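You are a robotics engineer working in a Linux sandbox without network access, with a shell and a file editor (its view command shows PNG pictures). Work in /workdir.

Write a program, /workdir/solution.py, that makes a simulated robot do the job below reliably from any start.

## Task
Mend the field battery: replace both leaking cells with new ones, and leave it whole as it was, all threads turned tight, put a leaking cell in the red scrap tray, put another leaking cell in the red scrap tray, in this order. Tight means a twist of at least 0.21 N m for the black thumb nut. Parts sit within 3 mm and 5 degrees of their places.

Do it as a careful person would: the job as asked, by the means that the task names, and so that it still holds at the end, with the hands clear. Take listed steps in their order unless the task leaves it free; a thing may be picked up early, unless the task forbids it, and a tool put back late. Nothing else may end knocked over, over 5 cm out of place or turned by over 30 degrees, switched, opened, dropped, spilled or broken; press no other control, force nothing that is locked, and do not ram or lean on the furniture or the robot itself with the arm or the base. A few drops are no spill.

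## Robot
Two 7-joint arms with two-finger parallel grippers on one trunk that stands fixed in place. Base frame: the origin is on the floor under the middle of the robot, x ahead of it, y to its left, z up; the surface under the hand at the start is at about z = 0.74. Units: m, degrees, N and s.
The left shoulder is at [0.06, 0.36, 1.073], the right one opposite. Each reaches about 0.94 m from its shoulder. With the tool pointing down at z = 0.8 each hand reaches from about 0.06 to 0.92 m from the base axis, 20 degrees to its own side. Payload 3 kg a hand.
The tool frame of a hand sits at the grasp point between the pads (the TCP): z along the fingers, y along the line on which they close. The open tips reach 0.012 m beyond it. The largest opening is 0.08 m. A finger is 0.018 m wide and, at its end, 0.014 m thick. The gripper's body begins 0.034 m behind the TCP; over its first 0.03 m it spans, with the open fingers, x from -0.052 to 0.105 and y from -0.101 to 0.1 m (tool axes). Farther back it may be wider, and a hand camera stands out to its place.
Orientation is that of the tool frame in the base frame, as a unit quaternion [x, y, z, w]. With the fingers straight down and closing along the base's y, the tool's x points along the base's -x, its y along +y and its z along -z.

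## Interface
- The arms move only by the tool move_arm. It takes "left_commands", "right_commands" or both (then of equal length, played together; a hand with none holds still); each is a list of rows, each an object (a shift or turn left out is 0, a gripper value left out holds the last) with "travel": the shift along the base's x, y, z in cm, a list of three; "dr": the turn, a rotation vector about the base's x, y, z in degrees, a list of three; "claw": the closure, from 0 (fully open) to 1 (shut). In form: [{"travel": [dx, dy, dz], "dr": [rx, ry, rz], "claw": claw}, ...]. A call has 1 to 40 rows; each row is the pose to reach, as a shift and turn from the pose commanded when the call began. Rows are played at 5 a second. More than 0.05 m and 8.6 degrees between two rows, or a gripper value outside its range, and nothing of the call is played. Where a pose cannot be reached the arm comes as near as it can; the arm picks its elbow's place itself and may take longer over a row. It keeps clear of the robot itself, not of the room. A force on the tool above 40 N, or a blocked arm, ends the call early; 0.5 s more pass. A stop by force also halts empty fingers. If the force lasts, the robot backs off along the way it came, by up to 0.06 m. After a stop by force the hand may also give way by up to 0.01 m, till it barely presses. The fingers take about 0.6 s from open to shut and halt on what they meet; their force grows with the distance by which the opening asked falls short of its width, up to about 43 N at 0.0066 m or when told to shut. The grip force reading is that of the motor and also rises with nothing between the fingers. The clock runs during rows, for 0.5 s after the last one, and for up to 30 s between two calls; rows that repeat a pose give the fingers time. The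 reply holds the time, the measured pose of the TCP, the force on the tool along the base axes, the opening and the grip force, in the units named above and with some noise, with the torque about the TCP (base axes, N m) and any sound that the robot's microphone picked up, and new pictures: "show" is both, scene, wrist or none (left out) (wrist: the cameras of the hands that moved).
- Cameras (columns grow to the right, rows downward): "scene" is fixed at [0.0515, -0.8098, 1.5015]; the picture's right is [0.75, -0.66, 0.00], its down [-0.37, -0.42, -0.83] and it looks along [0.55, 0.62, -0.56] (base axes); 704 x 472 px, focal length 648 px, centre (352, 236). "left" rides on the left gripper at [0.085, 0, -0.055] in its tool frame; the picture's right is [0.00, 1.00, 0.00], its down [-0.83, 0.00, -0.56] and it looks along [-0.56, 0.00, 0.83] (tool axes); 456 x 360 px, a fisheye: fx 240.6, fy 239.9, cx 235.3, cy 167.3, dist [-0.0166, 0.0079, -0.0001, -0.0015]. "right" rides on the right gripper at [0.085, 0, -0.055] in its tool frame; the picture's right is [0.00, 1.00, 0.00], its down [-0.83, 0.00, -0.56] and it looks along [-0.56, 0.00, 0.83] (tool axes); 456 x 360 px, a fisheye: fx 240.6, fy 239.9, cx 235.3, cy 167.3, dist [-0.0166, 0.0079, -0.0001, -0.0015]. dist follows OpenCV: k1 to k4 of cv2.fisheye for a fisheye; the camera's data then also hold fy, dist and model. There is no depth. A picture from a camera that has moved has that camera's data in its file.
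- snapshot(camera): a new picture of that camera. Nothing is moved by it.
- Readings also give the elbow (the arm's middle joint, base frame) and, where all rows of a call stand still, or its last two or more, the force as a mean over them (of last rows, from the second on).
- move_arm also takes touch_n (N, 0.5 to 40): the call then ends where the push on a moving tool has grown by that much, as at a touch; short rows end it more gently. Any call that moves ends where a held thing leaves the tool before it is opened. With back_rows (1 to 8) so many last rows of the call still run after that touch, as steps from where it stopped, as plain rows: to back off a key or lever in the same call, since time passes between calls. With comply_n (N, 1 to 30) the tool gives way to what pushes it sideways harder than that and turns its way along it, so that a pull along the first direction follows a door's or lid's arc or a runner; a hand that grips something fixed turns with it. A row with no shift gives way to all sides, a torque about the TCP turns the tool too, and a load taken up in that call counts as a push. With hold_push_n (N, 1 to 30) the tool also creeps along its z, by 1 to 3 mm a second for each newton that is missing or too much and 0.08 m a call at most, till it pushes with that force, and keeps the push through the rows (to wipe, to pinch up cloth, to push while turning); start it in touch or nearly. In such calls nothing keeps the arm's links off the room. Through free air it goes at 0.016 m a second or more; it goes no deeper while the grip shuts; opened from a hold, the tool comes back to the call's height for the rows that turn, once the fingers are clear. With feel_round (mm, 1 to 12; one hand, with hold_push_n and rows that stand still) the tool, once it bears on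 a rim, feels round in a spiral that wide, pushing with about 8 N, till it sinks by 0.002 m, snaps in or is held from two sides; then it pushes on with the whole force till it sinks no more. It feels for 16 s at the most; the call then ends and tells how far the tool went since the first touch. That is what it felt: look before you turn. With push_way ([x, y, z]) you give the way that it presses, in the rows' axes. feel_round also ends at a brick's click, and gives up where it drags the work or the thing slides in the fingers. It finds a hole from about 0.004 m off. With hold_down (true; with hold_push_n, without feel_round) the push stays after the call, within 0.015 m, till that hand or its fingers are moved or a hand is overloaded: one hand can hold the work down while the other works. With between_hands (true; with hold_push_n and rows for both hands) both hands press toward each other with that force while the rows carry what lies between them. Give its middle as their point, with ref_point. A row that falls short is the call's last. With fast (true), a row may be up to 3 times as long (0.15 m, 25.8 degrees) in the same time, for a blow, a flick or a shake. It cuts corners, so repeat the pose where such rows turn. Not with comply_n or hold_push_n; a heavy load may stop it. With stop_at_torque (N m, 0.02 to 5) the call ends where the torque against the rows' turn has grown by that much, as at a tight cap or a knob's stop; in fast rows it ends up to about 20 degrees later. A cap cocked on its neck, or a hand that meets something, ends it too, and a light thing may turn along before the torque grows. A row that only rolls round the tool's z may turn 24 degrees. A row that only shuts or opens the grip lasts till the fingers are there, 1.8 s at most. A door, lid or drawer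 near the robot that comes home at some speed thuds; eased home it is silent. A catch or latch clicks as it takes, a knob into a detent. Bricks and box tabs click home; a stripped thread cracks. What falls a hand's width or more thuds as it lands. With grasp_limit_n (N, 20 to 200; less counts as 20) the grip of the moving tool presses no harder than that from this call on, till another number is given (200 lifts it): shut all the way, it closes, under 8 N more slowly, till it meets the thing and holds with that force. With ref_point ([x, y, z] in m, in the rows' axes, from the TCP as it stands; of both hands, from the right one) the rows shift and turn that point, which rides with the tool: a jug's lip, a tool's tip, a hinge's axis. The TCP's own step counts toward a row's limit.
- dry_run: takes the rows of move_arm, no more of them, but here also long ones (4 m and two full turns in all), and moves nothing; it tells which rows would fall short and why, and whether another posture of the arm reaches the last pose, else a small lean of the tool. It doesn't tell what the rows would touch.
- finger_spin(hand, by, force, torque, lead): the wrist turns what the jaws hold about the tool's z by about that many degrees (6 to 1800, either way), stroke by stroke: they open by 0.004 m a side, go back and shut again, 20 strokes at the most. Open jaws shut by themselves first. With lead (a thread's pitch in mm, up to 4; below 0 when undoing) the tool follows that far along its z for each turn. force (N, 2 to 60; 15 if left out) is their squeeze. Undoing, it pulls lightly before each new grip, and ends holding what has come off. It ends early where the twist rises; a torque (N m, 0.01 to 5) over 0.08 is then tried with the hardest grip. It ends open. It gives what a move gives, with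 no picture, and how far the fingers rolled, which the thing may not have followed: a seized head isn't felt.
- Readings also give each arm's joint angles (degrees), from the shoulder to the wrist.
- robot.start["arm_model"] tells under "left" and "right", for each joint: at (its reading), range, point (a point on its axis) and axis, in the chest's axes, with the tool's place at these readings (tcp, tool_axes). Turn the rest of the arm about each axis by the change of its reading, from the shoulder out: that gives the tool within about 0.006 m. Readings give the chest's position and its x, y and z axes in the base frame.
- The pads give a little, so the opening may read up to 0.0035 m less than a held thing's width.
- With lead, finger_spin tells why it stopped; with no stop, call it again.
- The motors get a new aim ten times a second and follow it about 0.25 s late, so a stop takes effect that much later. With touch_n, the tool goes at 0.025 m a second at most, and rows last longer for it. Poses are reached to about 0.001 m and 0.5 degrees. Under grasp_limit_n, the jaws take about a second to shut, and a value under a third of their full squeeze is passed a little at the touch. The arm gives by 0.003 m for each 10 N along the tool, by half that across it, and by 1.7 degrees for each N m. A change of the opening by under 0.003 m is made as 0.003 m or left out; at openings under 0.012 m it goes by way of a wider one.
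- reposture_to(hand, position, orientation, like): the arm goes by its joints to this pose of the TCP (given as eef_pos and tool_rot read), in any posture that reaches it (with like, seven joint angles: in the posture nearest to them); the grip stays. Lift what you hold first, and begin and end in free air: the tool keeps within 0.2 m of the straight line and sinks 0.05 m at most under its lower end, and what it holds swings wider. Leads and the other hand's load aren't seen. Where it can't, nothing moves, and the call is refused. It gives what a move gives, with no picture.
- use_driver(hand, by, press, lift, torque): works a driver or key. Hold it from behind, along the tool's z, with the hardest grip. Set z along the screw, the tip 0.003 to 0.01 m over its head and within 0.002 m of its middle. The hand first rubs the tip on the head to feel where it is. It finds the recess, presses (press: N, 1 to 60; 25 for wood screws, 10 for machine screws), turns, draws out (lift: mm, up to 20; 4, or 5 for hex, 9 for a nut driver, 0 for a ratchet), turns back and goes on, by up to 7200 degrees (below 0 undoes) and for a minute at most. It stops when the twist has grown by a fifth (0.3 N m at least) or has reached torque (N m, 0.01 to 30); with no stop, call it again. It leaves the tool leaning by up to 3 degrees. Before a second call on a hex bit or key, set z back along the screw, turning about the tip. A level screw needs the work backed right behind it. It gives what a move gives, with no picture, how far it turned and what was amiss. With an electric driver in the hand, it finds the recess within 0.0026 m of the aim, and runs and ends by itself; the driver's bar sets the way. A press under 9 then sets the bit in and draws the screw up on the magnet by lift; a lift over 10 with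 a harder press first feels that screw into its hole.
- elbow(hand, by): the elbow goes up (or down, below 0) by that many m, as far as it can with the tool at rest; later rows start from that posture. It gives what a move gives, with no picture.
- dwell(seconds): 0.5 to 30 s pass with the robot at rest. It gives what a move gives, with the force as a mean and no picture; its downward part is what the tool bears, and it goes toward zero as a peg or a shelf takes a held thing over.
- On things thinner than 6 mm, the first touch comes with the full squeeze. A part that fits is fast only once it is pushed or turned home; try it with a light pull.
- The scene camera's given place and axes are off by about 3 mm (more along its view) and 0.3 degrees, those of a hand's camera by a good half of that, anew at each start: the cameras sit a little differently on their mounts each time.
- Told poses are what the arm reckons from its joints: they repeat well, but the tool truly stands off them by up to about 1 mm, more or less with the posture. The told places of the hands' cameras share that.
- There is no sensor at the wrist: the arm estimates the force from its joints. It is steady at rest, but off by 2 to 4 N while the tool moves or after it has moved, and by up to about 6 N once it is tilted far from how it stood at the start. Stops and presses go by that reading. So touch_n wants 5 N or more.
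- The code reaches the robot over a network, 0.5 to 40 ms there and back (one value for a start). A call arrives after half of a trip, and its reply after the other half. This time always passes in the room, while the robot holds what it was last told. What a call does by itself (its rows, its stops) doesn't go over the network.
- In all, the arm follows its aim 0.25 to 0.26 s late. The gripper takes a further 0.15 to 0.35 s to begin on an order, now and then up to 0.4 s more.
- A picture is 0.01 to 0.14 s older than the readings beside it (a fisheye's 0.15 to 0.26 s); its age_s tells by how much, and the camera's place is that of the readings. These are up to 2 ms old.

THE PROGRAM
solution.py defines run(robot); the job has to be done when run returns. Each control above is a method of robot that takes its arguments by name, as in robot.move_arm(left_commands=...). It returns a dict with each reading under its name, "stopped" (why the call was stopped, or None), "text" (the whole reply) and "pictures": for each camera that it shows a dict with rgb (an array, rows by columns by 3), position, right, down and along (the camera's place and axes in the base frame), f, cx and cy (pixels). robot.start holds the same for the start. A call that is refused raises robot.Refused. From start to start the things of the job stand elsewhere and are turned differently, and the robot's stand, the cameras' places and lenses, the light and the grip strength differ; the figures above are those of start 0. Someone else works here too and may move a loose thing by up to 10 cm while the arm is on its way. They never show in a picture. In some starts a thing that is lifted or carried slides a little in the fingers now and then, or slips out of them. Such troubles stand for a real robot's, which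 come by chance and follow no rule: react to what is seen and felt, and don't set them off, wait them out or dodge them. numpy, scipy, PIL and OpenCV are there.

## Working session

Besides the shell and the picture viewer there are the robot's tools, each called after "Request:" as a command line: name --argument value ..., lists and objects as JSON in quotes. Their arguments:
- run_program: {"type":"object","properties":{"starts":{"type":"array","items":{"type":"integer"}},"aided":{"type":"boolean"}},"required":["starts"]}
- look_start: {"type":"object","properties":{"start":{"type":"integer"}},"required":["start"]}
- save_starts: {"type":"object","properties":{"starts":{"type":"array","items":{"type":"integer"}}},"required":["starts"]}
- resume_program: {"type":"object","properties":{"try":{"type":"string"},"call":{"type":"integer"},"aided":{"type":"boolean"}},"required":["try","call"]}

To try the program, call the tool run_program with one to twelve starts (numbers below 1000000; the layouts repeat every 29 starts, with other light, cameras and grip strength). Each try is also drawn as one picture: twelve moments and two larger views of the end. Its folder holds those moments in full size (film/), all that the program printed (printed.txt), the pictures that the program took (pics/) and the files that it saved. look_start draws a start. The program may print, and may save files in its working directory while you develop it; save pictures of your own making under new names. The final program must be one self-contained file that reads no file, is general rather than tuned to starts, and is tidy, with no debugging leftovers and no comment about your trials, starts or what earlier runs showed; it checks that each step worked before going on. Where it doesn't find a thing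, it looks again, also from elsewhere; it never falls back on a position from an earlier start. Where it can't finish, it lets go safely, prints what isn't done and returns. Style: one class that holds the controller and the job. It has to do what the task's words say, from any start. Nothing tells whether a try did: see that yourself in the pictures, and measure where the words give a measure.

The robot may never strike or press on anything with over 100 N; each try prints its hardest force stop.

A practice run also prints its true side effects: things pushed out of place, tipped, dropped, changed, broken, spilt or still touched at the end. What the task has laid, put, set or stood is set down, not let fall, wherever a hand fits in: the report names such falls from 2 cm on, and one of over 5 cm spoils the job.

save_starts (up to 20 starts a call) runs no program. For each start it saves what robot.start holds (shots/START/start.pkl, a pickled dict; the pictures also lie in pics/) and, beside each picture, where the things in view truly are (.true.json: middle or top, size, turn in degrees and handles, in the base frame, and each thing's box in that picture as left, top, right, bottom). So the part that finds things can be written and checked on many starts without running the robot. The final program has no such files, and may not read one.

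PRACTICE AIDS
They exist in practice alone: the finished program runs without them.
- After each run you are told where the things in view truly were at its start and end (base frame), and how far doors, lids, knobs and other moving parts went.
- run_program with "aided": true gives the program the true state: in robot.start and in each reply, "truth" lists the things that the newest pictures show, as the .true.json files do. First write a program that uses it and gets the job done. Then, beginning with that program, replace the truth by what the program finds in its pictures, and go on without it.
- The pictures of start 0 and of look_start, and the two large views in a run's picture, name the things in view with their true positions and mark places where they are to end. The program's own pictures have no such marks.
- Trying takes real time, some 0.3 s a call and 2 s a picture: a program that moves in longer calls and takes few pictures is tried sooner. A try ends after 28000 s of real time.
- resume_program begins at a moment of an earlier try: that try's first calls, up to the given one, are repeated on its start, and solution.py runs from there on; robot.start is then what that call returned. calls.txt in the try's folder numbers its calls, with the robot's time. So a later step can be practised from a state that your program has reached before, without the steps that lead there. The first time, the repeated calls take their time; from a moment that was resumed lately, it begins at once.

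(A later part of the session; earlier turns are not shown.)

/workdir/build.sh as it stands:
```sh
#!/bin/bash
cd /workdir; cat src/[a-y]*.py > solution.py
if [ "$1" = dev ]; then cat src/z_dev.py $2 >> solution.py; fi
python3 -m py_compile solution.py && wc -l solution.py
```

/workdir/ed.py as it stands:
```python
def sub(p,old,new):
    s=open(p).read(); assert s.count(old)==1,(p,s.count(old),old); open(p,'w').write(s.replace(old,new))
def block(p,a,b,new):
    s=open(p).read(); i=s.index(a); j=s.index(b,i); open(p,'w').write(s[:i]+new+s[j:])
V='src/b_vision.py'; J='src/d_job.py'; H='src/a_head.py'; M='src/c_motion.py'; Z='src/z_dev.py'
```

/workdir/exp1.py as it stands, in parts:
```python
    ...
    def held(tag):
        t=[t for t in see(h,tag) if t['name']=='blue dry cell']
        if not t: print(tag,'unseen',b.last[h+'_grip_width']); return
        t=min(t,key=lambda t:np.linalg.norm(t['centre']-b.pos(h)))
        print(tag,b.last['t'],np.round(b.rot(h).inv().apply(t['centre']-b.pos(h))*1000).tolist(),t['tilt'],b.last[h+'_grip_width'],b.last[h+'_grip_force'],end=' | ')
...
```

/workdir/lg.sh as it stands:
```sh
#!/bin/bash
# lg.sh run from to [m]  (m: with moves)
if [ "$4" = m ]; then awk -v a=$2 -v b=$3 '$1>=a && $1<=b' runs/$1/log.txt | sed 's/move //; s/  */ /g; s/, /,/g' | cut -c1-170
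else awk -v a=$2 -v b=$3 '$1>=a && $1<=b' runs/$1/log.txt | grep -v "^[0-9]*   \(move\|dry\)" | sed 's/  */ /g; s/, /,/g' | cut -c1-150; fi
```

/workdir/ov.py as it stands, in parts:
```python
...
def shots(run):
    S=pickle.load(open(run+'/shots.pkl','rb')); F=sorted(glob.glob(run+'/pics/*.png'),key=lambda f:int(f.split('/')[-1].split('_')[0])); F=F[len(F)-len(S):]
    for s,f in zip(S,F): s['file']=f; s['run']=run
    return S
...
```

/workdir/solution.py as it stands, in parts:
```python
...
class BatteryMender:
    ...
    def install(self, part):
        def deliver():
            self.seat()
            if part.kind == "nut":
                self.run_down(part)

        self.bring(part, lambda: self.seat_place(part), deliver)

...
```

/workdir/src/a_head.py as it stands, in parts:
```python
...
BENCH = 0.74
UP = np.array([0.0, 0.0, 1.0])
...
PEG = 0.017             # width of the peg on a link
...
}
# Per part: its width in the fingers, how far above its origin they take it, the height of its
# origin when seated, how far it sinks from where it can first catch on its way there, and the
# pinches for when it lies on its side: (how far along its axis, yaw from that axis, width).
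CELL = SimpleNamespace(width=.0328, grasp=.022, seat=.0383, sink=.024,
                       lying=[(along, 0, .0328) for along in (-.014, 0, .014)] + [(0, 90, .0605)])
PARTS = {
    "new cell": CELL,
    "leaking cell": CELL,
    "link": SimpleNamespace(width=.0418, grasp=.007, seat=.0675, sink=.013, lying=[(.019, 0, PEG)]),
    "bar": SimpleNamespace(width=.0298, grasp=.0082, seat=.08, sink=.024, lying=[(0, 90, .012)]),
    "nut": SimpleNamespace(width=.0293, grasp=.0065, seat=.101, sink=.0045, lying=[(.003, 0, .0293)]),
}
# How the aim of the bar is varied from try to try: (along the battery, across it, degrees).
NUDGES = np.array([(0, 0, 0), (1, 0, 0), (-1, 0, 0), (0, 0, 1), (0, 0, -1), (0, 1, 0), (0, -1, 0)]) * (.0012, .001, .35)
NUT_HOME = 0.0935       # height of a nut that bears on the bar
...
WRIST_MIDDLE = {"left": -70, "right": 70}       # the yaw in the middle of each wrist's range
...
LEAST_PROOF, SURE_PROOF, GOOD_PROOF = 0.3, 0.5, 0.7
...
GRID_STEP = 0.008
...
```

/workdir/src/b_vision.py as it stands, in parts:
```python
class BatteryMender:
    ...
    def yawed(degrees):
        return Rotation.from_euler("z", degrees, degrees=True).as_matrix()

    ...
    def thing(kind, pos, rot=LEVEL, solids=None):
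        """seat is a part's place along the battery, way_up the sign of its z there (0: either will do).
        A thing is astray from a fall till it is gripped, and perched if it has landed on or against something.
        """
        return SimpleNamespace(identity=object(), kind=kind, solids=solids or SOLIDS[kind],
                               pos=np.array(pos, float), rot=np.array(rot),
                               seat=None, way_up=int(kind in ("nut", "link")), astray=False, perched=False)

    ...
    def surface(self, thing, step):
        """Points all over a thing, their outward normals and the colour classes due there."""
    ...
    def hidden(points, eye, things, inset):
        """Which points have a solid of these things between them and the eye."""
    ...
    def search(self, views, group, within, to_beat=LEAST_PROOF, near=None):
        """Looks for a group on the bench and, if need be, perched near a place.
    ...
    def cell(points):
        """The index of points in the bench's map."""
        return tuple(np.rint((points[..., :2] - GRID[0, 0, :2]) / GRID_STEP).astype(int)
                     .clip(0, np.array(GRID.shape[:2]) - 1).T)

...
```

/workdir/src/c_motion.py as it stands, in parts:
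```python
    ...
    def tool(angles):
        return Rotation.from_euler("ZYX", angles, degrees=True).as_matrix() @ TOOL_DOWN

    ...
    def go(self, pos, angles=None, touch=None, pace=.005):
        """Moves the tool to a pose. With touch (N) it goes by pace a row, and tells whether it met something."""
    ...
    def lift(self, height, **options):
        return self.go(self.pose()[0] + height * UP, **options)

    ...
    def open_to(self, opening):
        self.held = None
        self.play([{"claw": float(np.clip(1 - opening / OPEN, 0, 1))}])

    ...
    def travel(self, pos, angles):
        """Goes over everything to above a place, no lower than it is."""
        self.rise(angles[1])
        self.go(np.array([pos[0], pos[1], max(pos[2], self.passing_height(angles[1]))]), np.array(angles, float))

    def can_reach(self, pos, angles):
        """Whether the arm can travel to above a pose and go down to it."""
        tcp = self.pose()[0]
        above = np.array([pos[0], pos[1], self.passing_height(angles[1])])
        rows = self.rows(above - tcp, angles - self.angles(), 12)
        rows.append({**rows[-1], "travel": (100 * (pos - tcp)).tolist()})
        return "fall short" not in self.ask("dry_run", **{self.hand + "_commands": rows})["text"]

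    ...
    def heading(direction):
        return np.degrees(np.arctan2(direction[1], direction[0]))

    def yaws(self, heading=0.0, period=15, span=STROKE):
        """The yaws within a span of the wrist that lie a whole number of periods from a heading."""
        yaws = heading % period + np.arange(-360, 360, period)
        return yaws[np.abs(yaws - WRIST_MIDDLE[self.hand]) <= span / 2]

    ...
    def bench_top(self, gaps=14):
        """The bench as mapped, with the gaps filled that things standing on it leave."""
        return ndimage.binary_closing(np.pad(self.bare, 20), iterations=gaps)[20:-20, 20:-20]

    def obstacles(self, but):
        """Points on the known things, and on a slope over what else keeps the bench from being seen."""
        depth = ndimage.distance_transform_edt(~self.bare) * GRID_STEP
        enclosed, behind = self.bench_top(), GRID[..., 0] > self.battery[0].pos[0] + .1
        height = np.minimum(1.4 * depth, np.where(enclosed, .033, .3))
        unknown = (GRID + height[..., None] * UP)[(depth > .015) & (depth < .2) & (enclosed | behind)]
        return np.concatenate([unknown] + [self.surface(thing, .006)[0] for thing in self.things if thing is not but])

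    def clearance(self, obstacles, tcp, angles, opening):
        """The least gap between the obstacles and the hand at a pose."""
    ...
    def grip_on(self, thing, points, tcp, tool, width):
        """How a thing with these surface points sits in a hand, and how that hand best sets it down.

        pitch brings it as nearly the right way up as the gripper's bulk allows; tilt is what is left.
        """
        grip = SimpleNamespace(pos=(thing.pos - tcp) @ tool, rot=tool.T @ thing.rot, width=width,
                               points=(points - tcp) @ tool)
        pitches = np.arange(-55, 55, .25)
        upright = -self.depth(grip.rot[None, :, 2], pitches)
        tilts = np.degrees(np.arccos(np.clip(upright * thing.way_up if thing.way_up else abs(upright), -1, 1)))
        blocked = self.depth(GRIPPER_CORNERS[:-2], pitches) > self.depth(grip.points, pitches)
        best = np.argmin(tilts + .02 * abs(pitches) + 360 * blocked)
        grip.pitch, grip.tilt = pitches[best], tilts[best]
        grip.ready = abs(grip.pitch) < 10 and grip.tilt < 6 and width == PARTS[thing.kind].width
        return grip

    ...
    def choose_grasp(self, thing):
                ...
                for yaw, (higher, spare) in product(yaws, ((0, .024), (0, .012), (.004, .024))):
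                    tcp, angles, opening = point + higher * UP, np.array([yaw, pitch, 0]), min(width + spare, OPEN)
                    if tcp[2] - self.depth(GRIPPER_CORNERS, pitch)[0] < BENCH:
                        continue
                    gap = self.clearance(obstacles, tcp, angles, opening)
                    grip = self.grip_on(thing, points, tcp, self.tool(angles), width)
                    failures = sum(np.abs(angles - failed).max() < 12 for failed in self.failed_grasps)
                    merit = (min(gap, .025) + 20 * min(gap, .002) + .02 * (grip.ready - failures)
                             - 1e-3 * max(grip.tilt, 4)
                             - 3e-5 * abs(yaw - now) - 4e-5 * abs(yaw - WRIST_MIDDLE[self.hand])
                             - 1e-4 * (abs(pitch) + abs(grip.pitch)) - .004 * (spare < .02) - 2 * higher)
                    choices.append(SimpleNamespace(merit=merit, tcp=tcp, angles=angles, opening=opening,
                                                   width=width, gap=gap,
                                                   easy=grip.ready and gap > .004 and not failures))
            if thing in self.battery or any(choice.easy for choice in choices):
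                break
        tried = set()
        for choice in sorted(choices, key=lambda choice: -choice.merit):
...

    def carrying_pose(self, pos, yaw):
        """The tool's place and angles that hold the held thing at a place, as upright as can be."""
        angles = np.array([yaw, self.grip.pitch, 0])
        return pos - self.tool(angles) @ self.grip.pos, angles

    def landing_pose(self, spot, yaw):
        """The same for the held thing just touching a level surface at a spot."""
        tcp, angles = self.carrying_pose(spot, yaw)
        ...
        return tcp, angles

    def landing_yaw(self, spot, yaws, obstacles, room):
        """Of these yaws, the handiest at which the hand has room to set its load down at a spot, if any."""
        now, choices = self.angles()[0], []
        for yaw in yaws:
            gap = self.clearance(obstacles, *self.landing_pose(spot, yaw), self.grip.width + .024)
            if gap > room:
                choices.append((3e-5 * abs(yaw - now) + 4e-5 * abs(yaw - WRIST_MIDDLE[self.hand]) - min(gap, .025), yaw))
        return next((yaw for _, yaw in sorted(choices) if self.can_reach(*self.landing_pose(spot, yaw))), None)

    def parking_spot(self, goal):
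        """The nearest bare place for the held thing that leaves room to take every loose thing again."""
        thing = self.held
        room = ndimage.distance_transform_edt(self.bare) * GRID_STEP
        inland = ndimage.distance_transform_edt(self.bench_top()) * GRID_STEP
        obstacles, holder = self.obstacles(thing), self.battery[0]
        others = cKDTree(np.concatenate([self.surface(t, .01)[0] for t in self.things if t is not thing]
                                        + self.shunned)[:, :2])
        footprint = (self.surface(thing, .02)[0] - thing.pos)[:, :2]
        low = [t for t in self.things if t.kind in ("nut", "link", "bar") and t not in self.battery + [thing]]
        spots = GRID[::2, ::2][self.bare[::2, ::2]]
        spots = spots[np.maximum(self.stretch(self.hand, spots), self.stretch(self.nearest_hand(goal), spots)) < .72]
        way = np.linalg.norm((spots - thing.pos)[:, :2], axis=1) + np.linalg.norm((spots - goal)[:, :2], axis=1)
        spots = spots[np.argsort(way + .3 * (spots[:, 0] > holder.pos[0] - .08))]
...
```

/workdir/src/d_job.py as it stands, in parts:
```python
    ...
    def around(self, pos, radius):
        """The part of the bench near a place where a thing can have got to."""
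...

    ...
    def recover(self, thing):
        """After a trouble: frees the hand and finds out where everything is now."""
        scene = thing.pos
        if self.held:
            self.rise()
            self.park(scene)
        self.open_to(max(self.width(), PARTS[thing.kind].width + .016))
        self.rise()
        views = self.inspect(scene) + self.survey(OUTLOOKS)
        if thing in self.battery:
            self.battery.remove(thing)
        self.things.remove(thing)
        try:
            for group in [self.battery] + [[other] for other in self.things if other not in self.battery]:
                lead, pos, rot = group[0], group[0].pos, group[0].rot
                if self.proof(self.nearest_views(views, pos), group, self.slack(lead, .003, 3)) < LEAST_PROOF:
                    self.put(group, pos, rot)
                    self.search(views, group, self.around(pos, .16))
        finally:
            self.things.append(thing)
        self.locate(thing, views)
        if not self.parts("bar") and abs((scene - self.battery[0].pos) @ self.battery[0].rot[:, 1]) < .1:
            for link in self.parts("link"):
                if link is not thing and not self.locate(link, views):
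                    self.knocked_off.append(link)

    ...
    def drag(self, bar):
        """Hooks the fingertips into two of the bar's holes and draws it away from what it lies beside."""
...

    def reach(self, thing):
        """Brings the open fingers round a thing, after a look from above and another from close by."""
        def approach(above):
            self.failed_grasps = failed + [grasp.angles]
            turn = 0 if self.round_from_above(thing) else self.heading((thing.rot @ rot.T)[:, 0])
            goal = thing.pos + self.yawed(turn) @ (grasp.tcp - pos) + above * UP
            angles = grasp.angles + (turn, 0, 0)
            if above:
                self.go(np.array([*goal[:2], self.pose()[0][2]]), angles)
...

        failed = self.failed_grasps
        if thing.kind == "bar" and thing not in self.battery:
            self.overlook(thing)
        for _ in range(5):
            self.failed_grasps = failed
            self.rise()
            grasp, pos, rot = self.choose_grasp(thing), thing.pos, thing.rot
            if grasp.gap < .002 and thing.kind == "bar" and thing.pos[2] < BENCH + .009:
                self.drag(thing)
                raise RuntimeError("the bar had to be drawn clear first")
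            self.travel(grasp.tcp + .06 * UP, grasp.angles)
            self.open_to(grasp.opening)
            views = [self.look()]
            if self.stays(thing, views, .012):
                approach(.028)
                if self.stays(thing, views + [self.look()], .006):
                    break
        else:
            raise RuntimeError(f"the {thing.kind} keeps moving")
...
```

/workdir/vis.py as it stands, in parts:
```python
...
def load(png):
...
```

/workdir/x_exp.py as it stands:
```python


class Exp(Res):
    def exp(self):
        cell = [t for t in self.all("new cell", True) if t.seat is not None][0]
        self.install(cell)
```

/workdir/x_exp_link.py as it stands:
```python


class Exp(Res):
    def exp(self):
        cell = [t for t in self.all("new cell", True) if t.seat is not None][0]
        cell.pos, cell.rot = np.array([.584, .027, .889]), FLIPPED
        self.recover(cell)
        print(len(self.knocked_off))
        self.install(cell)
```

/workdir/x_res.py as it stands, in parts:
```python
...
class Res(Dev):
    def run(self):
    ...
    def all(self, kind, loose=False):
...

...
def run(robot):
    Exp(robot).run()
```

Request:
resume_program --try "036_start28" --call 313 --aided true

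```text
start 28: the program ran to its end; ended at 947 s after 358 calls; force stops 0; side effects: none; picture: runs/037_start28/film.png
truly, at the start (base frame, m): blue dry cell middle [0.585, 0.115, 0.778], turned -90.0 degrees; blue dry cell middle [0.585, 0.069, 0.778], turned -90.0 degrees; blue dry cell middle [0.681, -0.099, 0.77], turned 31.0 degrees; blue dry cell middle [0.663, -0.265, 0.776], turned -107.0 degrees; blue dry cell middle [0.585, -0.069, 0.778], turned -90.0 degrees; blue dry cell middle [0.585, -0.115, 0.778], turned -90.0 degrees; yellow cell link middle [0.585, 0.092, 0.819], turned -90.0 degrees; yellow cell link middle [0.585, 0.0, 0.819], turned -90.0 degrees; yellow cell link middle [0.585, -0.092, 0.819], turned -90.0 degrees; clamp bar middle [0.585, 0.0, 0.82], turned -90.0 degrees; black thumb nut middle [0.585, 0.16, 0.833], turned -90.0 degrees; black thumb nut middle [0.585, -0.16, 0.833], turned -90.0 degrees; leaking cell middle [0.585, 0.023, 0.778], turned -90.0 degrees; leaking cell middle [0.585, -0.023, 0.778], turned -90.0 degrees; cells scrap top [0.52, 0.294, 0.744], turned -103.0 degrees; spare cell block middle [0.653, -0.296, 0.755], turned -107.0 degrees
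truly, at the end (base frame, m): blue dry cell middle [0.586, 0.116, 0.778], turned -90.0 degrees; blue dry cell middle [0.585, 0.07, 0.778], turned -90.0 degrees; blue dry cell middle [0.585, 0.025, 0.778], turned 161.0 degrees; blue dry cell middle [0.585, -0.021, 0.778], turned -75.0 degrees; blue dry cell middle [0.585, -0.068, 0.778], turned -90.0 degrees; blue dry cell middle [0.584, -0.114, 0.778], turned -90.0 degrees; yellow cell link middle [0.586, 0.093, 0.819], turned -91.0 degrees; yellow cell link middle [0.4, -0.271, 0.758], turned -90.0 degrees; yellow cell link middle [0.585, -0.091, 0.819], turned -91.0 degrees; clamp bar middle [0.399, 0.0, 0.746], turned -90.0 degrees; black thumb nut middle [0.48, 0.096, 0.748], turned -102.0 degrees; black thumb nut middle [0.497, -0.193, 0.748], turned 120.0 degrees; leaking cell middle [0.383, 0.4, 0.77], turned -90.0 degrees; leaking cell middle [0.363, 0.29, 0.77], turned -45.0 degrees; cells scrap top [0.52, 0.294, 0.744], turned -103.0 degrees; cell holder middle [0.585, 0.002, 0.789], turned -90.0 degrees
Trouble: the new cell does not come to rest where it should.
Trouble: the new cell slipped out of the fingers.
```

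```bash
cd /workdir; grep -c leant runs/037_start28/log.txt; ./lg.sh 037_start28 0 400 | grep -v "look #\|fit \|search .* False\|seated" | cut -c1-140
```

```text
0
0 take new cell [left] t484.7
1 grasp [0.0,0.0,2.0] [-151.0,-5.0,0.0] w0.0328 o0.057 gap 0.010 easy False merit 0.009 1.9s
12 park new cell [left] t500.6
34 grip new cell 0.91 [-0.2,-0.2,1.5] pitch 53.0 tilt 31.6 err [0.8,0.7,0.5] tilt 32
39 search new cell True 0.57 [0.6715,0.2374,0.7565] up 0.00 err [0.5,-0.6,-0.5] tilt 90 0.2s
39 take new cell [left] t517.1
41 grasp [10.0,10.0,2.0] [46.0,-5.0,0.0] w0.0328 o0.057 gap 0.011 easy False merit 0.005 0.9s
52 park new cell [left] t535.9
56 grip new cell 0.92 [14.1,0.3,0.6] pitch 50.0 tilt 34.8 err [0.5,0.1,0.7] tilt 35
61 search new cell True 0.67 [0.6879,0.2047,0.7565] up 0.00 err [0.9,-0.3,-0.5] tilt 90 0.2s
61 take new cell [left] t548.8
65 grasp [10.0,10.0,2.0] [46.0,-10.0,0.0] w0.0328 o0.057 gap 0.002 easy False merit 0.000 1.0s
76 park new cell [left] t567.4
80 grip new cell 0.89 [14.5,-0.1,0.2] pitch 49.8 tilt 30.2 err [0.1,0.4,0.6] tilt 30
85 search new cell True 0.69 [0.7004,0.1546,0.7565] up 0.00 err [0.4,-0.4,-0.5] tilt 90 0.3s
85 take new cell [left] t580.7
89 grasp [10.0,10.0,2.0] [45.0,0.0,0.0] w0.0328 o0.057 gap 0.003 easy False merit -0.006 1.1s
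100 park new cell [left] t599.2
104 grip new cell 0.87 [12.7,-0.2,2.5] pitch 50.2 tilt 39.6 err [0.6,0.1,-0.6] tilt 40
109 search new cell True 0.64 [0.6985,0.1663,0.7565] up 0.00 err [0.5,-0.7,-0.5] tilt 90 0.2s
109 take new cell [left] t612.0
114 grasp [11.0,9.0,2.0] [41.0,0.0,0.0] w0.0328 o0.057 gap 0.002 easy False merit -0.009 1.0s
125 park new cell [left] t630.5
129 grip new cell 0.86 [15.1,0.2,2.7] pitch 50.0 tilt 40.1 err [0.2,0.4,-0.3] tilt 40
134 search new cell True 0.63 [0.6971,0.1681,0.7565] up 0.00 err [1.1,0.1,0.5] tilt 90 0.2s
134 take new cell [left] t643.9
139 grasp [11.0,9.0,2.0] [40.0,5.0,0.0] w0.0328 o0.057 gap 0.005 easy False merit -0.010 1.1s
150 park new cell [left] t662.6
153 grip new cell 0.88 [13.4,-0.1,3.7] pitch 50.2 tilt 44.6 err [-0.1,0.2,0.1] tilt 45
158 search new cell True 0.66 [0.7067,0.1633,0.7565] up -0.00 err [1.7,-0.7,-0.5] tilt 90 0.2s
158 take new cell [left] t674.4
162 grasp [10.0,10.0,2.0] [45.0,-5.0,0.0] w0.0328 o0.057 gap 0.006 easy False merit 0.001 1.1s
173 park new cell [left] t692.8
177 grip new cell 0.89 [13.8,-0.0,1.7] pitch 50.2 tilt 34.7 err [-0.1,0.7,0.4] tilt 35
182 search new cell True 0.65 [0.7021,0.1596,0.7565] up 0.00 err [1.1,-0.4,-0.5] tilt 90 0.3s
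182 take new cell [left] t705.7
186 grasp [10.0,10.0,2.0] [44.0,0.0,0.0] w0.0328 o0.057 gap 0.004 easy False merit -0.006 1.1s
197 park new cell [left] t724.1
201 grip new cell 0.83 [13.3,-0.3,3.2] pitch 50.2 tilt 42.1 err [0.3,0.3,0.8] tilt 42
206 search new cell True 0.68 [0.7063,0.1621,0.7565] up -0.00 err [1.3,0.1,-0.5] tilt 90 0.3s
206 take new cell [left] t737.0
210 grasp [10.0,10.0,2.0] [46.0,-10.0,0.0] w0.0328 o0.057 gap 0.002 easy False merit 0.001 1.1s
221 park new cell [left] t755.5
225 grip new cell 0.89 [13.8,0.2,-0.2] pitch 50.0 tilt 30.1 err [0.9,1.0,1.0] tilt 30
230 search new cell True 0.66 [0.698,0.1573,0.7565] up -0.00 err [-0.0,-0.7,-0.5] tilt 90 0.2s
230 take new cell [left] t768.3
235 grasp [10.0,10.0,2.0] [43.0,10.0,0.0] w0.0328 o0.057 gap 0.005 easy False merit -0.016 1.0s
246 park new cell [left] t786.5
249 grip new cell 0.86 [12.6,-0.1,4.8] pitch 50.2 tilt 50.1 err [0.5,0.0,0.1] tilt 50
251 !! park: the new cell does not come to rest where it should
251 recover new cell new cell [left] t796.3
252 park new cell [left] t797.8
256 grip new cell 0.80 [12.3,-0.2,4.9] pitch 50.5 tilt 49.8 err [0.1,0.5,-0.5] tilt 50
261 search new cell True 0.52 [0.701,0.2549,0.7565] up 0.00 err [0.0,-1.1,0.5] tilt 90 0.2s
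287 search new cell True 0.63 [0.7019,0.2552,0.7565] up 0.00 err [0.9,-0.8,0.5] tilt 90 4.0s
288 take new cell [left] t847.0
289 grasp [9.0,10.0,2.0] [48.0,-15.0,0.0] w0.0328 o0.057 gap 0.017 easy False merit 0.019 0.8s
300 park new cell [left] t864.0
304 !! park: the new cell slipped out of the fingers
304 recover new cell [left] t867.6
329 search new cell True 0.81 [0.7036,0.2879,0.7702] up 1.00 err [0.6,-0.1,0.2] tilt 0 0.9s
330 take new cell [left] t901.8
331 grasp [0.0,0.0,22.0] [-60.0,0.0,0.0] w0.0328 o0.057 gap 0.046 easy True merit 0.079 0.1s
337 search new cell True 0.93 [0.7038,0.2874,0.7705] up 1.00 err [0.8,-0.6,0.5] tilt 0 0.2s
342 seat new cell [left] t916.6
344 grip new cell 0.77 [0.4,0.3,22.4] pitch 0.0 tilt 0.1 err [0.8,-0.5,0.3] tilt 0
347 grip new cell 0.80 [0.4,0.7,22.1] pitch 1.5 tilt 0.0 err [1.1,-0.8,0.4] tilt 0
352 grip new cell 0.81 [0.2,0.6,21.9] pitch 1.5 tilt 0.0 err [1.4,-1.0,0.5] tilt 1
```

```bash
cd /workdir && python3 - <<'EOF'
from ed import *
block(H, "# Per part: its width", "# How the aim", '''# Per part: its width in the fingers, how far above its origin they take it, the height of its
# origin when seated, how far it sinks from where it can first catch on its way there, the tilt
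# from which it still rights itself, and the pinches for when it lies on its side:
# (how far along its axis, yaw from that axis, width).
CELL = SimpleNamespace(width=.0328, grasp=.022, seat=.0383, sink=.024, rights=20,
                       lying=[(along, 0, .0328) for along in (-.014, 0, .014)] + [(0, 90, .0605)])
PARTS = {
    "new cell": CELL,
    "leaking cell": CELL,
    "link": SimpleNamespace(width=.0418, grasp=.007, seat=.0675, sink=.013, rights=65, lying=[(.019, 0, PEG)]),
    "bar": SimpleNamespace(width=.0298, grasp=.0082, seat=.08, sink=.024, rights=55, lying=[(0, 90, .012)]),
    "nut": SimpleNamespace(width=.0293, grasp=.0065, seat=.101, sink=.0045, rights=45, lying=[(.003, 0, .0293)]),
}
''')
sub(M, '''        pitch brings it as nearly the right way up as the gripper's bulk allows; tilt is what is left.
''', '''        pitch brings it as nearly the right way up as the hand's bulk allows, or else lays it on its side;
        tilt is what is left.
''')
sub(M, '''        best = np.argmin(tilts + .02 * abs(pitches) + 360 * blocked)
        grip.pitch, grip.tilt = pitches[best], tilts[best]
''', '''        stands = tilts < PARTS[thing.kind].rights
        best = np.argmin(np.where(stands, tilts, 90 + abs(tilts - 90)) + .02 * abs(pitches) + 360 * blocked)
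        grip.pitch, grip.tilt, grip.stands = pitches[best], tilts[best], stands[best]
''')
sub(M, "- 1e-3 * max(grip.tilt, 4)\n", "- 1e-3 * max(grip.tilt, 4) * (1 if grip.stands else .7)\n") if False else None
block(M, "    def landing_yaw(self", "    def parking_spot", '''    def poses_at(self, spot, yaw):
        """The pose that sets the held thing down and, if it will lie, the slanted one to stand it up from."""
        tcp, angles = self.landing_pose(spot, yaw)
        if self.grip.stands:
            return [(tcp, angles)]
        foot = -self.tool(angles) @ self.grip.rot[:, 2] * (self.held.way_up or 1)
        return [(tcp, angles), (spot + .02 * UP, np.array([self.yaws(self.heading(foot), 360, 360)[0], -30, 0]))]

    def landing_yaw(self, spot, yaws, obstacles, room):
        """Of these yaws, the handiest at which the hand has room to set its load down at a spot, if any."""
        now, choices = self.angles()[0], []
        for yaw in yaws:
            gap = min(self.clearance(obstacles, *pose, self.grip.width + .024) for pose in self.poses_at(spot, yaw))
            if gap > room:
                choices.append((3e-5 * abs(yaw - now) + 4e-5 * abs(yaw - WRIST_MIDDLE[self.hand]) - min(gap, .025), yaw))
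        for _, yaw in sorted(choices):
            if all(self.can_reach(*pose) for pose in self.poses_at(spot, yaw)):
                return yaw
        return None

''')
EOF
./build.sh dev "x_res.py x_exp.py"
```

```text
1638 solution.py
```

Request:
resume_program --try "036_start28" --call 313 --aided true

```text
start 28: the program ran to its end; ended at 579 s after 73 calls; force stops 0; side effects: none; picture: runs/038_start28/film.png
truly, at the start (base frame, m): blue dry cell middle [0.585, 0.115, 0.778], turned -90.0 degrees; blue dry cell middle [0.585, 0.069, 0.778], turned -90.0 degrees; blue dry cell middle [0.681, -0.099, 0.77], turned 31.0 degrees; blue dry cell middle [0.663, -0.265, 0.776], turned -107.0 degrees; blue dry cell middle [0.585, -0.069, 0.778], turned -90.0 degrees; blue dry cell middle [0.585, -0.115, 0.778], turned -90.0 degrees; yellow cell link middle [0.585, 0.092, 0.819], turned -90.0 degrees; yellow cell link middle [0.585, 0.0, 0.819], turned -90.0 degrees; yellow cell link middle [0.585, -0.092, 0.819], turned -90.0 degrees; clamp bar middle [0.585, 0.0, 0.82], turned -90.0 degrees; black thumb nut middle [0.585, 0.16, 0.833], turned -90.0 degrees; black thumb nut middle [0.585, -0.16, 0.833], turned -90.0 degrees; leaking cell middle [0.585, 0.023, 0.778], turned -90.0 degrees; leaking cell middle [0.585, -0.023, 0.778], turned -90.0 degrees; cells scrap top [0.52, 0.294, 0.744], turned -103.0 degrees; spare cell block middle [0.653, -0.296, 0.755], turned -107.0 degrees
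truly, at the end (base frame, m): blue dry cell middle [0.585, 0.116, 0.778], turned -90.0 degrees; blue dry cell middle [0.585, 0.07, 0.778], turned -90.0 degrees; blue dry cell middle [0.585, 0.024, 0.778], turned 106.0 degrees; blue dry cell middle [0.585, -0.022, 0.778], turned -75.0 degrees; blue dry cell middle [0.584, -0.068, 0.778], turned -90.0 degrees; blue dry cell middle [0.584, -0.114, 0.778], turned -90.0 degrees; yellow cell link middle [0.585, 0.093, 0.819], turned -91.0 degrees; yellow cell link middle [0.4, -0.271, 0.758], turned -90.0 degrees; yellow cell link middle [0.585, -0.091, 0.819], turned -91.0 degrees; clamp bar middle [0.399, 0.0, 0.746], turned -90.0 degrees; black thumb nut middle [0.48, 0.096, 0.748], turned -102.0 degrees; black thumb nut middle [0.497, -0.193, 0.748], turned 120.0 degrees; leaking cell middle [0.383, 0.4, 0.77], turned -90.0 degrees; leaking cell middle [0.363, 0.29, 0.77], turned -45.0 degrees; cells scrap top [0.52, 0.294, 0.744], turned -103.0 degrees; cell holder middle [0.585, 0.001, 0.789], turned -90.0 degrees
```

```bash
cd /workdir && grep -c leant runs/038_start28/log.txt; ./lg.sh 038_start28 0 400 | grep -v "look #\|fit \|search .* False\|seated" | cut -c1-140; cp x_exp_link.py x_exp.py; python3 mkres.py runs/025_start21 99; ./build.sh dev "x_res.py x_exp.py"
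```

```text
0
0 take new cell [left] t484.7
1 grasp [12.0,7.0,2.0] [-151.0,5.0,0.0] w0.0328 o0.057 gap 0.012 easy False merit -0.042 1.6s
12 park new cell [left] t500.5
16 grip new cell 0.31 [-15.0,0.6,-0.3] pitch 5.0 tilt 90.0 err [0.8,0.1,0.2] tilt 90
21 take new cell [left] t512.9
23 grasp [0.0,14.0,2.0] [-90.0,-30.0,0.0] w0.0328 o0.057 gap 0.034 easy False merit 0.050 1.1s
35 park new cell [left] t531.7
42 grip new cell 0.67 [-11.8,0.2,9.0] pitch 54.8 tilt 5.2 err [-0.0,0.2,-1.1] tilt 5
47 take new cell [left] t547.3
52 grasp [0.0,0.0,22.0] [-30.0,0.0,0.0] w0.0328 o0.057 gap 0.020 easy True merit 0.072 0.2s
63 seat new cell [left] t564.1
65 grip new cell 0.75 [0.2,0.4,22.2] pitch 0.0 tilt 0.0 err [0.9,-1.1,-0.3] tilt 0
68 grip new cell 0.82 [0.2,0.4,22.3] pitch 0.0 tilt 0.0 err [0.7,-0.2,0.3] tilt 0
call 445 held None
1641 solution.py
```

Request:
resume_program --try "025_start21" --call 419 --aided true

```text
start 21: the program ran to its end; ended at 1278 s after 441 calls; force stops 0; side effects: cells holder is still touched; picture: runs/039_start21/film.png
truly, at the start (base frame, m): blue dry cell middle [0.585, 0.165, 0.778], turned -90.0 degrees; blue dry cell middle [0.585, 0.119, 0.778], turned -90.0 degrees; blue dry cell middle [0.503, -0.095, 0.77], turned -121.0 degrees; blue dry cell middle [0.682, -0.188, 0.776], turned -81.0 degrees; blue dry cell middle [0.585, -0.019, 0.778], turned -90.0 degrees; blue dry cell middle [0.585, -0.065, 0.778], turned -90.0 degrees; yellow cell link middle [0.585, 0.142, 0.819], turned -90.0 degrees; yellow cell link middle [0.585, 0.05, 0.819], turned -90.0 degrees; yellow cell link middle [0.585, -0.042, 0.819], turned -90.0 degrees; clamp bar middle [0.585, 0.05, 0.82], turned -90.0 degrees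; black thumb nut middle [0.585, 0.21, 0.833], turned -90.0 degrees; black thumb nut middle [0.585, -0.11, 0.833], turned -90.0 degrees; leaking cell middle [0.585, 0.073, 0.778], turned -90.0 degrees; leaking cell middle [0.585, 0.027, 0.778], turned -90.0 degrees; cells scrap top [0.493, 0.331, 0.744], turned -79.0 degrees; red scrap tray middle [0.493, 0.331, 0.76], turned -79.0 degrees
truly, at the end (base frame, m): blue dry cell middle [0.585, 0.165, 0.778], turned -90.0 degrees; blue dry cell middle [0.585, 0.119, 0.778], turned -90.0 degrees; blue dry cell middle [0.524, -0.067, 0.77], turned 178.0 degrees; blue dry cell middle [0.496, -0.084, 0.77], turned -119.0 degrees; blue dry cell middle [0.586, -0.019, 0.778], turned -90.0 degrees; blue dry cell middle [0.586, -0.065, 0.778], turned -90.0 degrees; yellow cell link middle [0.585, 0.142, 0.819], turned -90.0 degrees; yellow cell link middle [0.736, 0.128, 0.758], turned -90.0 degrees; yellow cell link middle [0.647, -0.068, 0.759], turned -79.0 degrees; clamp bar middle [0.401, 0.049, 0.746], turned -90.0 degrees; black thumb nut middle [0.479, 0.127, 0.748], turned -102.0 degrees; black thumb nut middle [0.515, -0.25, 0.748], turned -166.0 degrees; leaking cell middle [0.353, 0.432, 0.77], turned -90.0 degrees; leaking cell middle [0.465, 0.481, 0.77], turned -90.0 degrees; cells scrap top [0.493, 0.331, 0.744], turned -79.0 degrees; spare cell block middle [0.686, -0.218, 0.755], turned -81.0 degrees
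1
Trouble: something is in the way to the link.
Trouble: something is in the way to the link.
Trouble: something is in the way to the link.
Trouble: something is in the way to the link.
Trouble: something is in the way to the link.
Trouble: something is in the way to the link.
Trouble: something is in the way to the link.
Trouble: something is in the way to the link.
Trouble: something is in the way to the link.
Trouble: something is in the way to the link.
Trouble: something is in the way to the link.
Trouble: something is in the way to the link.
1251, in persist
    if step():
       ~~~~^^
  File "solution.py", line 1274, in step
    self.install(self.knocked_off.pop())
    ~~~~~~~~~~~~^^^^^^^^^^^^^^^^^^^^^^^^
  File "solution.py", line 1285, in install
    self.bring(part, lambda: self.seat_place(part), deliver)
    ~~~~~~~~~~^^^^^^^^^^^^^^^^^^^^^^^^^^^^^^^^^^^^^^^^^^^^^^
  File "solution.py", line 1277, in bring
    self.persist(thing, step)
    ~~~~~~~~~~~~^^^^^^^^^^^^^
  File "solution.py", line 1256, in persist
    raise TimeoutError(f"the {thing.kind} could not be put in place")
TimeoutError: the link could not be put in place
```

```bash
cd /workdir && ./lg.sh 039_start21 0 150 | grep -v "look #\|fit \(holder\|leak\|nut\|bar\|tray\|new\)\|search .* False" | cut -c1-140 | head -50; grep -n "grasp" runs/039_start21/log.txt | cut -c1-110 | tail -12
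```

```text
0 recover new cell [right] t626.9
26 fit link 0.72 at [0.7357,0.1298,0.7465] h89.9 up 1.0 moved [-2.2,0.7,0.0] err [-0.3,1.8,-0.0] tilt 0
26 seated new cell False err [0.0,46.0,111.0] tilt 0
26 search new cell True 0.58 [0.671,-0.0059,0.7565] up 0.00 err [-0.0,0.1,-0.5] tilt 90 5.0s
26 fit link 0.01 at [0.5848,-0.0391,0.8092] h90.0 up 1.0 moved [-0.4,2.5,1.7] err [-62.1,28.8,61.7] tilt 149
26 seated link False err [-61.8,26.4,60.0] tilt 149
26 search link True 0.65 [0.6492,-0.0726,0.7687] up -0.86 err [0.9,1.2,-0.2] tilt 149 5.7s
26 fit link 0.73 at [0.5842,0.1424,0.8081] h90.2 up 1.0 moved [0.2,-0.0,0.6] err [-0.9,0.3,0.6] tilt 0
26 seated link True err [-1.0,0.4,-0.0] tilt 0
26 take new cell [right] t661.3
29 grasp [14.0,2.0,2.0] [188.0,-20.0,0.0] w0.0328 o0.057 gap 0.011 easy False merit 0.018 1.4s
40 park new cell [right] t695.2
44 grip new cell 0.66 [-16.3,-0.2,9.7] pitch 54.8 tilt 10.4 err [1.4,-0.2,-4.7] tilt 164
49 take link [right] t709.8
51 grasp [-5.0,25.0,23.0] [102.0,5.0,0.0] w0.0418 o0.066 gap -0.009 easy False merit -0.303 0.7s
54 fit link 0.93 at [0.6496,-0.0728,0.7687] h-78.9 up -0.9 moved [0.4,-0.3,0.0] err [1.4,1.0,-0.2] tilt 149
57 fit link 0.91 at [0.6494,-0.073,0.7687] h-78.9 up -0.9 moved [-0.2,-0.2,0.0] err [1.2,0.8,-0.2] tilt 149
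58 !! take: something is in the way to the link
58 recover link [right] t723.3
84 fit link 0.64 at [0.7376,0.128,0.7465] h89.2 up 1.0 moved [2.0,-1.8,0.0] err [1.6,-0.0,-0.0] tilt 0
84 search nut True 0.44 [0.4722,0.1316,0.7475] up -1.00 err [-6.8,4.6,-0.5] tilt 0 0.5s
84 search new cell True 0.73 [0.5227,-0.0675,0.7697] up 1.00 err [-1.3,-0.5,-0.3] tilt 0 0.8s
84 seated link False err [1.2,0.8,-0.2] tilt 149
84 search link True 0.69 [0.6495,-0.0731,0.7687] up -0.86 err [1.4,0.7,-0.2] tilt 149 1.7s
84 fit link 0.66 at [0.5872,0.1415,0.8088] h90.2 up 1.0 moved [1.0,-0.9,1.3] err [2.1,-0.7,1.3] tilt 0
84 seated link True err [1.2,0.4,-0.0] tilt 0
85 take link [right] t761.1
86 grasp [-5.0,25.0,23.0] [101.0,40.0,0.0] w0.0418 o0.066 gap -0.011 easy False merit -0.301 0.6s
89 fit link 0.75 at [0.65,-0.0731,0.7687] h-78.9 up -0.9 moved [0.5,0.1,0.0] err [1.9,0.8,-0.2] tilt 149
92 fit link 0.71 at [0.6495,-0.0731,0.7687] h-78.8 up -0.9 moved [-0.5,-0.0,0.0] err [1.4,0.7,-0.2] tilt 149
93 !! take: something is in the way to the link
93 recover link [right] t772.1
119 fit link 0.61 at [0.7375,0.1287,0.7465] h89.3 up 1.0 moved [-0.2,0.7,0.0] err [1.5,0.7,-0.0] tilt 0
119 seated link False err [1.4,0.7,-0.2] tilt 149
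119 search link True 0.75 PERCHED [0.649,-0.0738,0.7675] up -0.86 err [-0.0,-0.3,-1.4] tilt 149 5.8s
119 fit link 0.61 at [0.5872,0.1419,0.8077] h90.1 up 1.0 moved [0.9,-0.0,0.2] err [2.1,-0.2,0.2] tilt 0
119 seated link True err [1.3,-0.1,-0.0] tilt 0
120 take link [right] t813.8
121 grasp [5.0,-25.0,-7.0] [-79.0,25.0,0.0] w0.0418 o0.066 gap -0.008 easy False merit -0.316 0.6s
124 fit link 0.87 at [0.6487,-0.0737,0.7688] h100.5 up -0.8 moved [-0.4,0.1,1.3] err [-0.4,0.1,0.0] tilt 149
126 !! take: something is in the way to the link
126 recover link [right] t824.0
75:51   grasp [-5.0, 25.0, 23.0] [102.0, 5.0, 0.0] w0.0418 o0.066 gap -0.009 easy False merit -0.303 0.7s
131:86   grasp [-5.0, 25.0, 23.0] [101.0, 40.0, 0.0] w0.0418 o0.066 gap -0.011 easy False merit -0.301 0.6s
185:121   grasp [5.0, -25.0, -7.0] [-79.0, 25.0, 0.0] w0.0418 o0.066 gap -0.008 easy False merit -0.316 0.6s
233:154   grasp [-5.0, 25.0, 23.0] [-79.0, -5.0, 0.0] w0.0418 o0.066 gap -0.009 easy False merit -0.307 0.7s
286:189   grasp [-5.0, 25.0, 23.0] [-79.0, -35.0, 0.0] w0.0418 o0.066 gap -0.011 easy False merit -0.313 0.4s
339:224   grasp [5.0, -25.0, -7.0] [-79.0, 40.0, 0.0] w0.0418 o0.066 gap -0.009 easy False merit -0.320 0.5s
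392:259   grasp [-5.0, 25.0, 23.0] [101.0, 0.0, 0.0] w0.0418 o0.066 gap -0.009 easy False merit -0.324 0.7s
446:294   grasp [-5.0, 25.0, 23.0] [101.0, 40.0, 0.0] w0.0418 o0.066 gap -0.011 easy False merit -0.325 0.7s
500:329   grasp [-5.0, 25.0, 23.0] [-79.0, -5.0, 0.0] w0.0418 o0.066 gap -0.009 easy False merit -0.326 0.5s
553:364   grasp [-5.0, 25.0, 23.0] [-79.0, -35.0, 0.0] w0.0418 o0.066 gap -0.011 easy False merit -0.333 0.6s
606:399   grasp [-5.0, 25.0, 23.0] [101.0, 25.0, 0.0] w0.0418 o0.066 gap -0.011 easy False merit -0.330 0.7s
660:434   grasp [5.0, -25.0, -7.0] [-78.0, 25.0, 0.0] w0.0418 o0.066 gap -0.008 easy False merit -0.327 0.7s
```

```bash
cd /workdir && python3 - <<'EOF'
from ed import *
sub(M, '''    def carrying_pose(self''', '''    def choose_shove(self, thing):
        """The best stroke of the shut fingers, if any, that gets a thing into the open: (start, way, angles)."""
        obstacles, points = self.obstacles(thing), self.surface(thing, .008)[0]
        obstacles = obstacles[np.linalg.norm(obstacles - thing.pos, axis=1) < .35]
        nearby, inland, choices = cKDTree(obstacles[:, :2]), self.inland(), []
        for way in (self.yawed(heading)[:, 0] for heading in range(0, 360, 10)):
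            start = np.array([*thing.pos[:2], BENCH + .02]) + (((points - thing.pos) @ way).min() - .035) * way
            rooms = [nearby.query((points + far * way)[:, :2])[0].min() for far in (0, .02, .05, .08)]
            if min(rooms[1:]) < min(rooms[0], .008) or inland[self.cell(thing.pos + .08 * way)] < .12:
                continue
            for angles in product(self.yaws(self.heading(way), 45), (0, -25, 25), [0]):
                gap = min(self.clearance(obstacles, start + far * way, angles, 0) for far in (0, .1))
                if gap > .001 and self.clearance(points, start, angles, 0) > 0:
                    choices.append((rooms[-1] + min(gap, .01), start, way, np.array(angles)))
        choices.sort(key=lambda choice: -choice[0])
        return next((choice[1:] for choice in choices[:20] if self.can_reach(choice[1], choice[3])), None)

    def carrying_pose(self''')
sub(M, '''    def obstacles(self, but):''', '''    def inland(self):
        """How far each point of the map is from where the bench ends or is hidden."""
        return ndimage.distance_transform_edt(self.bench_top()) * GRID_STEP

    def obstacles(self, but):''')
sub(M, '''        room = ndimage.distance_transform_edt(self.bare) * GRID_STEP
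        inland = ndimage.distance_transform_edt(self.bench_top()) * GRID_STEP
''', '''        room, inland = ndimage.distance_transform_edt(self.bare) * GRID_STEP, self.inland()
''')
sub(J, '''    def reach(self, thing):''', '''    def shove(self, thing, start, way, angles):
        self.travel(start, angles)
        self.open_to(0)
        if not self.go(start, angles, touch=8):
            self.go(start + .1 * way, touch=10)
            thing.pos = thing.pos + .07 * way
        self.lift(.04, touch=10)

    def make_room(self, thing):
        """Moves a thing that lies too close to others for the fingers, if there is a way to."""
        if thing.kind == "bar" and thing.pos[2] < BENCH + .009:
            self.drag(thing)
        elif self.failed_grasps and thing.pos[2] < BENCH + .035 and (stroke := self.choose_shove(thing)):
            self.shove(thing, *stroke)
        else:
            return
        raise RuntimeError(f"the {thing.kind} had to be moved clear first")

    def reach(self, thing):''')
sub(J, '''            if grasp.gap < .002 and thing.kind == "bar" and thing.pos[2] < BENCH + .009:
                self.drag(thing)
                raise RuntimeError("the bar had to be drawn clear first")
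''', '''            if grasp.gap < .002 and thing not in self.battery:
                self.make_room(thing)
''')
sub(J, "self.search(views, group, self.around(pos, .16))\n        finally", "self.search(views, group, self.around(pos, .16), SURE_PROOF)\n        finally")
sub(Z, '"drag", ', '"drag", "shove", ')
EOF
python3 - <<'EOF'
import pickle
S=pickle.load(open('/workdir/runs/039_start21/shots.pkl','rb'))
for i in range(10,26): print(i,S[i]['n'],S[i]['hand'],S[i]['held'],len(S[i]['things']),end=' | ')
EOF
sed -n 1,3p runs/039_start21/calls.txt; tail -2 runs/039_start21/calls.txt
```

```text
10 38 right None 16 | 11 44 right 15 16 | 12 49 right None 16 | 13 54 right None 16 | 14 57 right None 16 | 15 64 right None 16 | 16 67 right None 16 | 17 70 right None 16 | 18 73 right None 16 | 19 76 right None 16 | 20 78 right None 16 | 21 82 left None 16 | 22 84 left None 16 | 23 89 right None 16 | 24 92 right None 16 | 25 99 right None 16 | 1 1.9 s move_arm
2 5.0 s move_arm
3 5.7 s move_arm
859 1276.8 s snapshot
860 1277.9 s move_arm
```

```bash
cd /workdir && python3 mkres.py runs/039_start21 12 && cat > x_exp.py <<'EOF'


class Exp(Res):
    def exp(self):
        link = [t for t in self.all("link", True) if t.rot[2, 2] < 0][0]
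        self.failed_grasps = [np.array([102, 5, 0])]
        self.install(link)
EOF
./build.sh dev "x_res.py x_exp.py" && cat > t11.py <<'EOF'
import solution as S, numpy as np, time
class R: start={}; Refused=Exception
class T(S.Res):
    def exp(self):
        self.can_reach=lambda *a: True
        link = [t for t in self.all("link", True) if t.rot[2, 2] < 0][0]
        for k in range(3):
            t=time.time(); c=self.choose_shove(link); print(link.pos.round(3), [np.round(x,3) for x in c] if c else c, time.time()-t)
            if c: link.pos=link.pos+.07*c[1]
import os; os.makedirs('/tmp/o',exist_ok=True); os.chdir('/tmp/o'); T(R).run()
EOF
python3 t11.py
```

```text
call 49 held None
1676 solution.py
[ 0.649 -0.073  0.769] None 1.301476240158081
[ 0.649 -0.073  0.769] None 1.1927158832550049
[ 0.649 -0.073  0.769] None 1.4045424461364746
```

```bash
cd /workdir && python3 ov.py runs/039_start21 v/a.png 2 1.4 12 13 2>&1 | tail -3; cat > t12.py <<'EOF'
import solution as S, numpy as np, time
from solution import *
class R: start={}; Refused=Exception
class T(S.Res):
    def exp(self):
        thing = [t for t in self.all("link", True) if t.rot[2, 2] < 0][0]
        obstacles, points = self.obstacles(thing), self.surface(thing, .008)[0]
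        obstacles = obstacles[np.linalg.norm(obstacles - thing.pos, axis=1) < .35]
        nearby, inland = cKDTree(obstacles[:, :2]), self.inland()
        for h in range(0,360,20):
            way=self.yawed(h)[:,0]
            start = np.array([*thing.pos[:2], BENCH + .02]) + (((points - thing.pos) @ way).min() - .035) * way
            rooms = [nearby.query((points + far * way)[:, :2])[0].min() for far in (0, .02, .05, .08)]
            best=max((min(self.clearance(obstacles, start + far * way, a, 0) for far in (0, .1)),a) for a in product(self.yaws(h, 45), (0, -25, 25), [0]))
            print(h,np.round(rooms,3),inland[self.cell(thing.pos + .08 * way)].round(2),np.round(best[0],3),np.round(best[1]))
import os; os.makedirs('/tmp/o',exist_ok=True); os.chdir('/tmp/o'); T(R).run()
EOF
python3 t12.py
```

```text
0 [0.009 0.029 0.053 0.06 ] 0.14 -0.015 [180 -25   0]
20 [0.009 0.028 0.056 0.084] 0.13 -0.014 [155 -25   0]
40 [0.009 0.024 0.047 0.064] 0.14 -0.016 [130 -25   0]
60 [0.009 0.019 0.034 0.049] 0.17 -0.008 [-30  25   0]
80 [0.009 0.012 0.018 0.023] 0.19 -0.001 [170 -25   0]
100 [0.009 0.006 0.001 0.001] 0.22 0.001 [-35  25   0]
120 [0.009 0.001 0.    0.   ] 0.25 -0.005 [30 25  0]
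140 [0.009 0.    0.    0.   ] 0.27 0.002 [185 -25   0]
160 [0.009 0.    0.    0.   ] 0.28 -0.006 [-20  25   0]
180 [0.009 0.    0.    0.   ] 0.3 -0.006 [180 -25   0]
200 [0.009 0.    0.    0.   ] 0.29 -0.008 [155 -25   0]
220 [0.009 0.001 0.    0.   ] 0.29 -0.001 [175 -25   0]
240 [0.009 0.    0.    0.   ] 0.28 0.004 [195 -25   0]
260 [0.009 0.005 0.001 0.001] 0.27 0.008 [170 -25   0]
280 [0.009 0.012 0.007 0.   ] 0.24 0.005 [190 -25   0]
300 [0.009 0.019 0.01  0.002] 0.22 -0.008 [30 25  0]
320 [0.009 0.024 0.021 0.006] 0.18 -0.012 [185 -25   0]
340 [0.009 0.028 0.036 0.034] 0.16 -0.015 [160   0   0]
```

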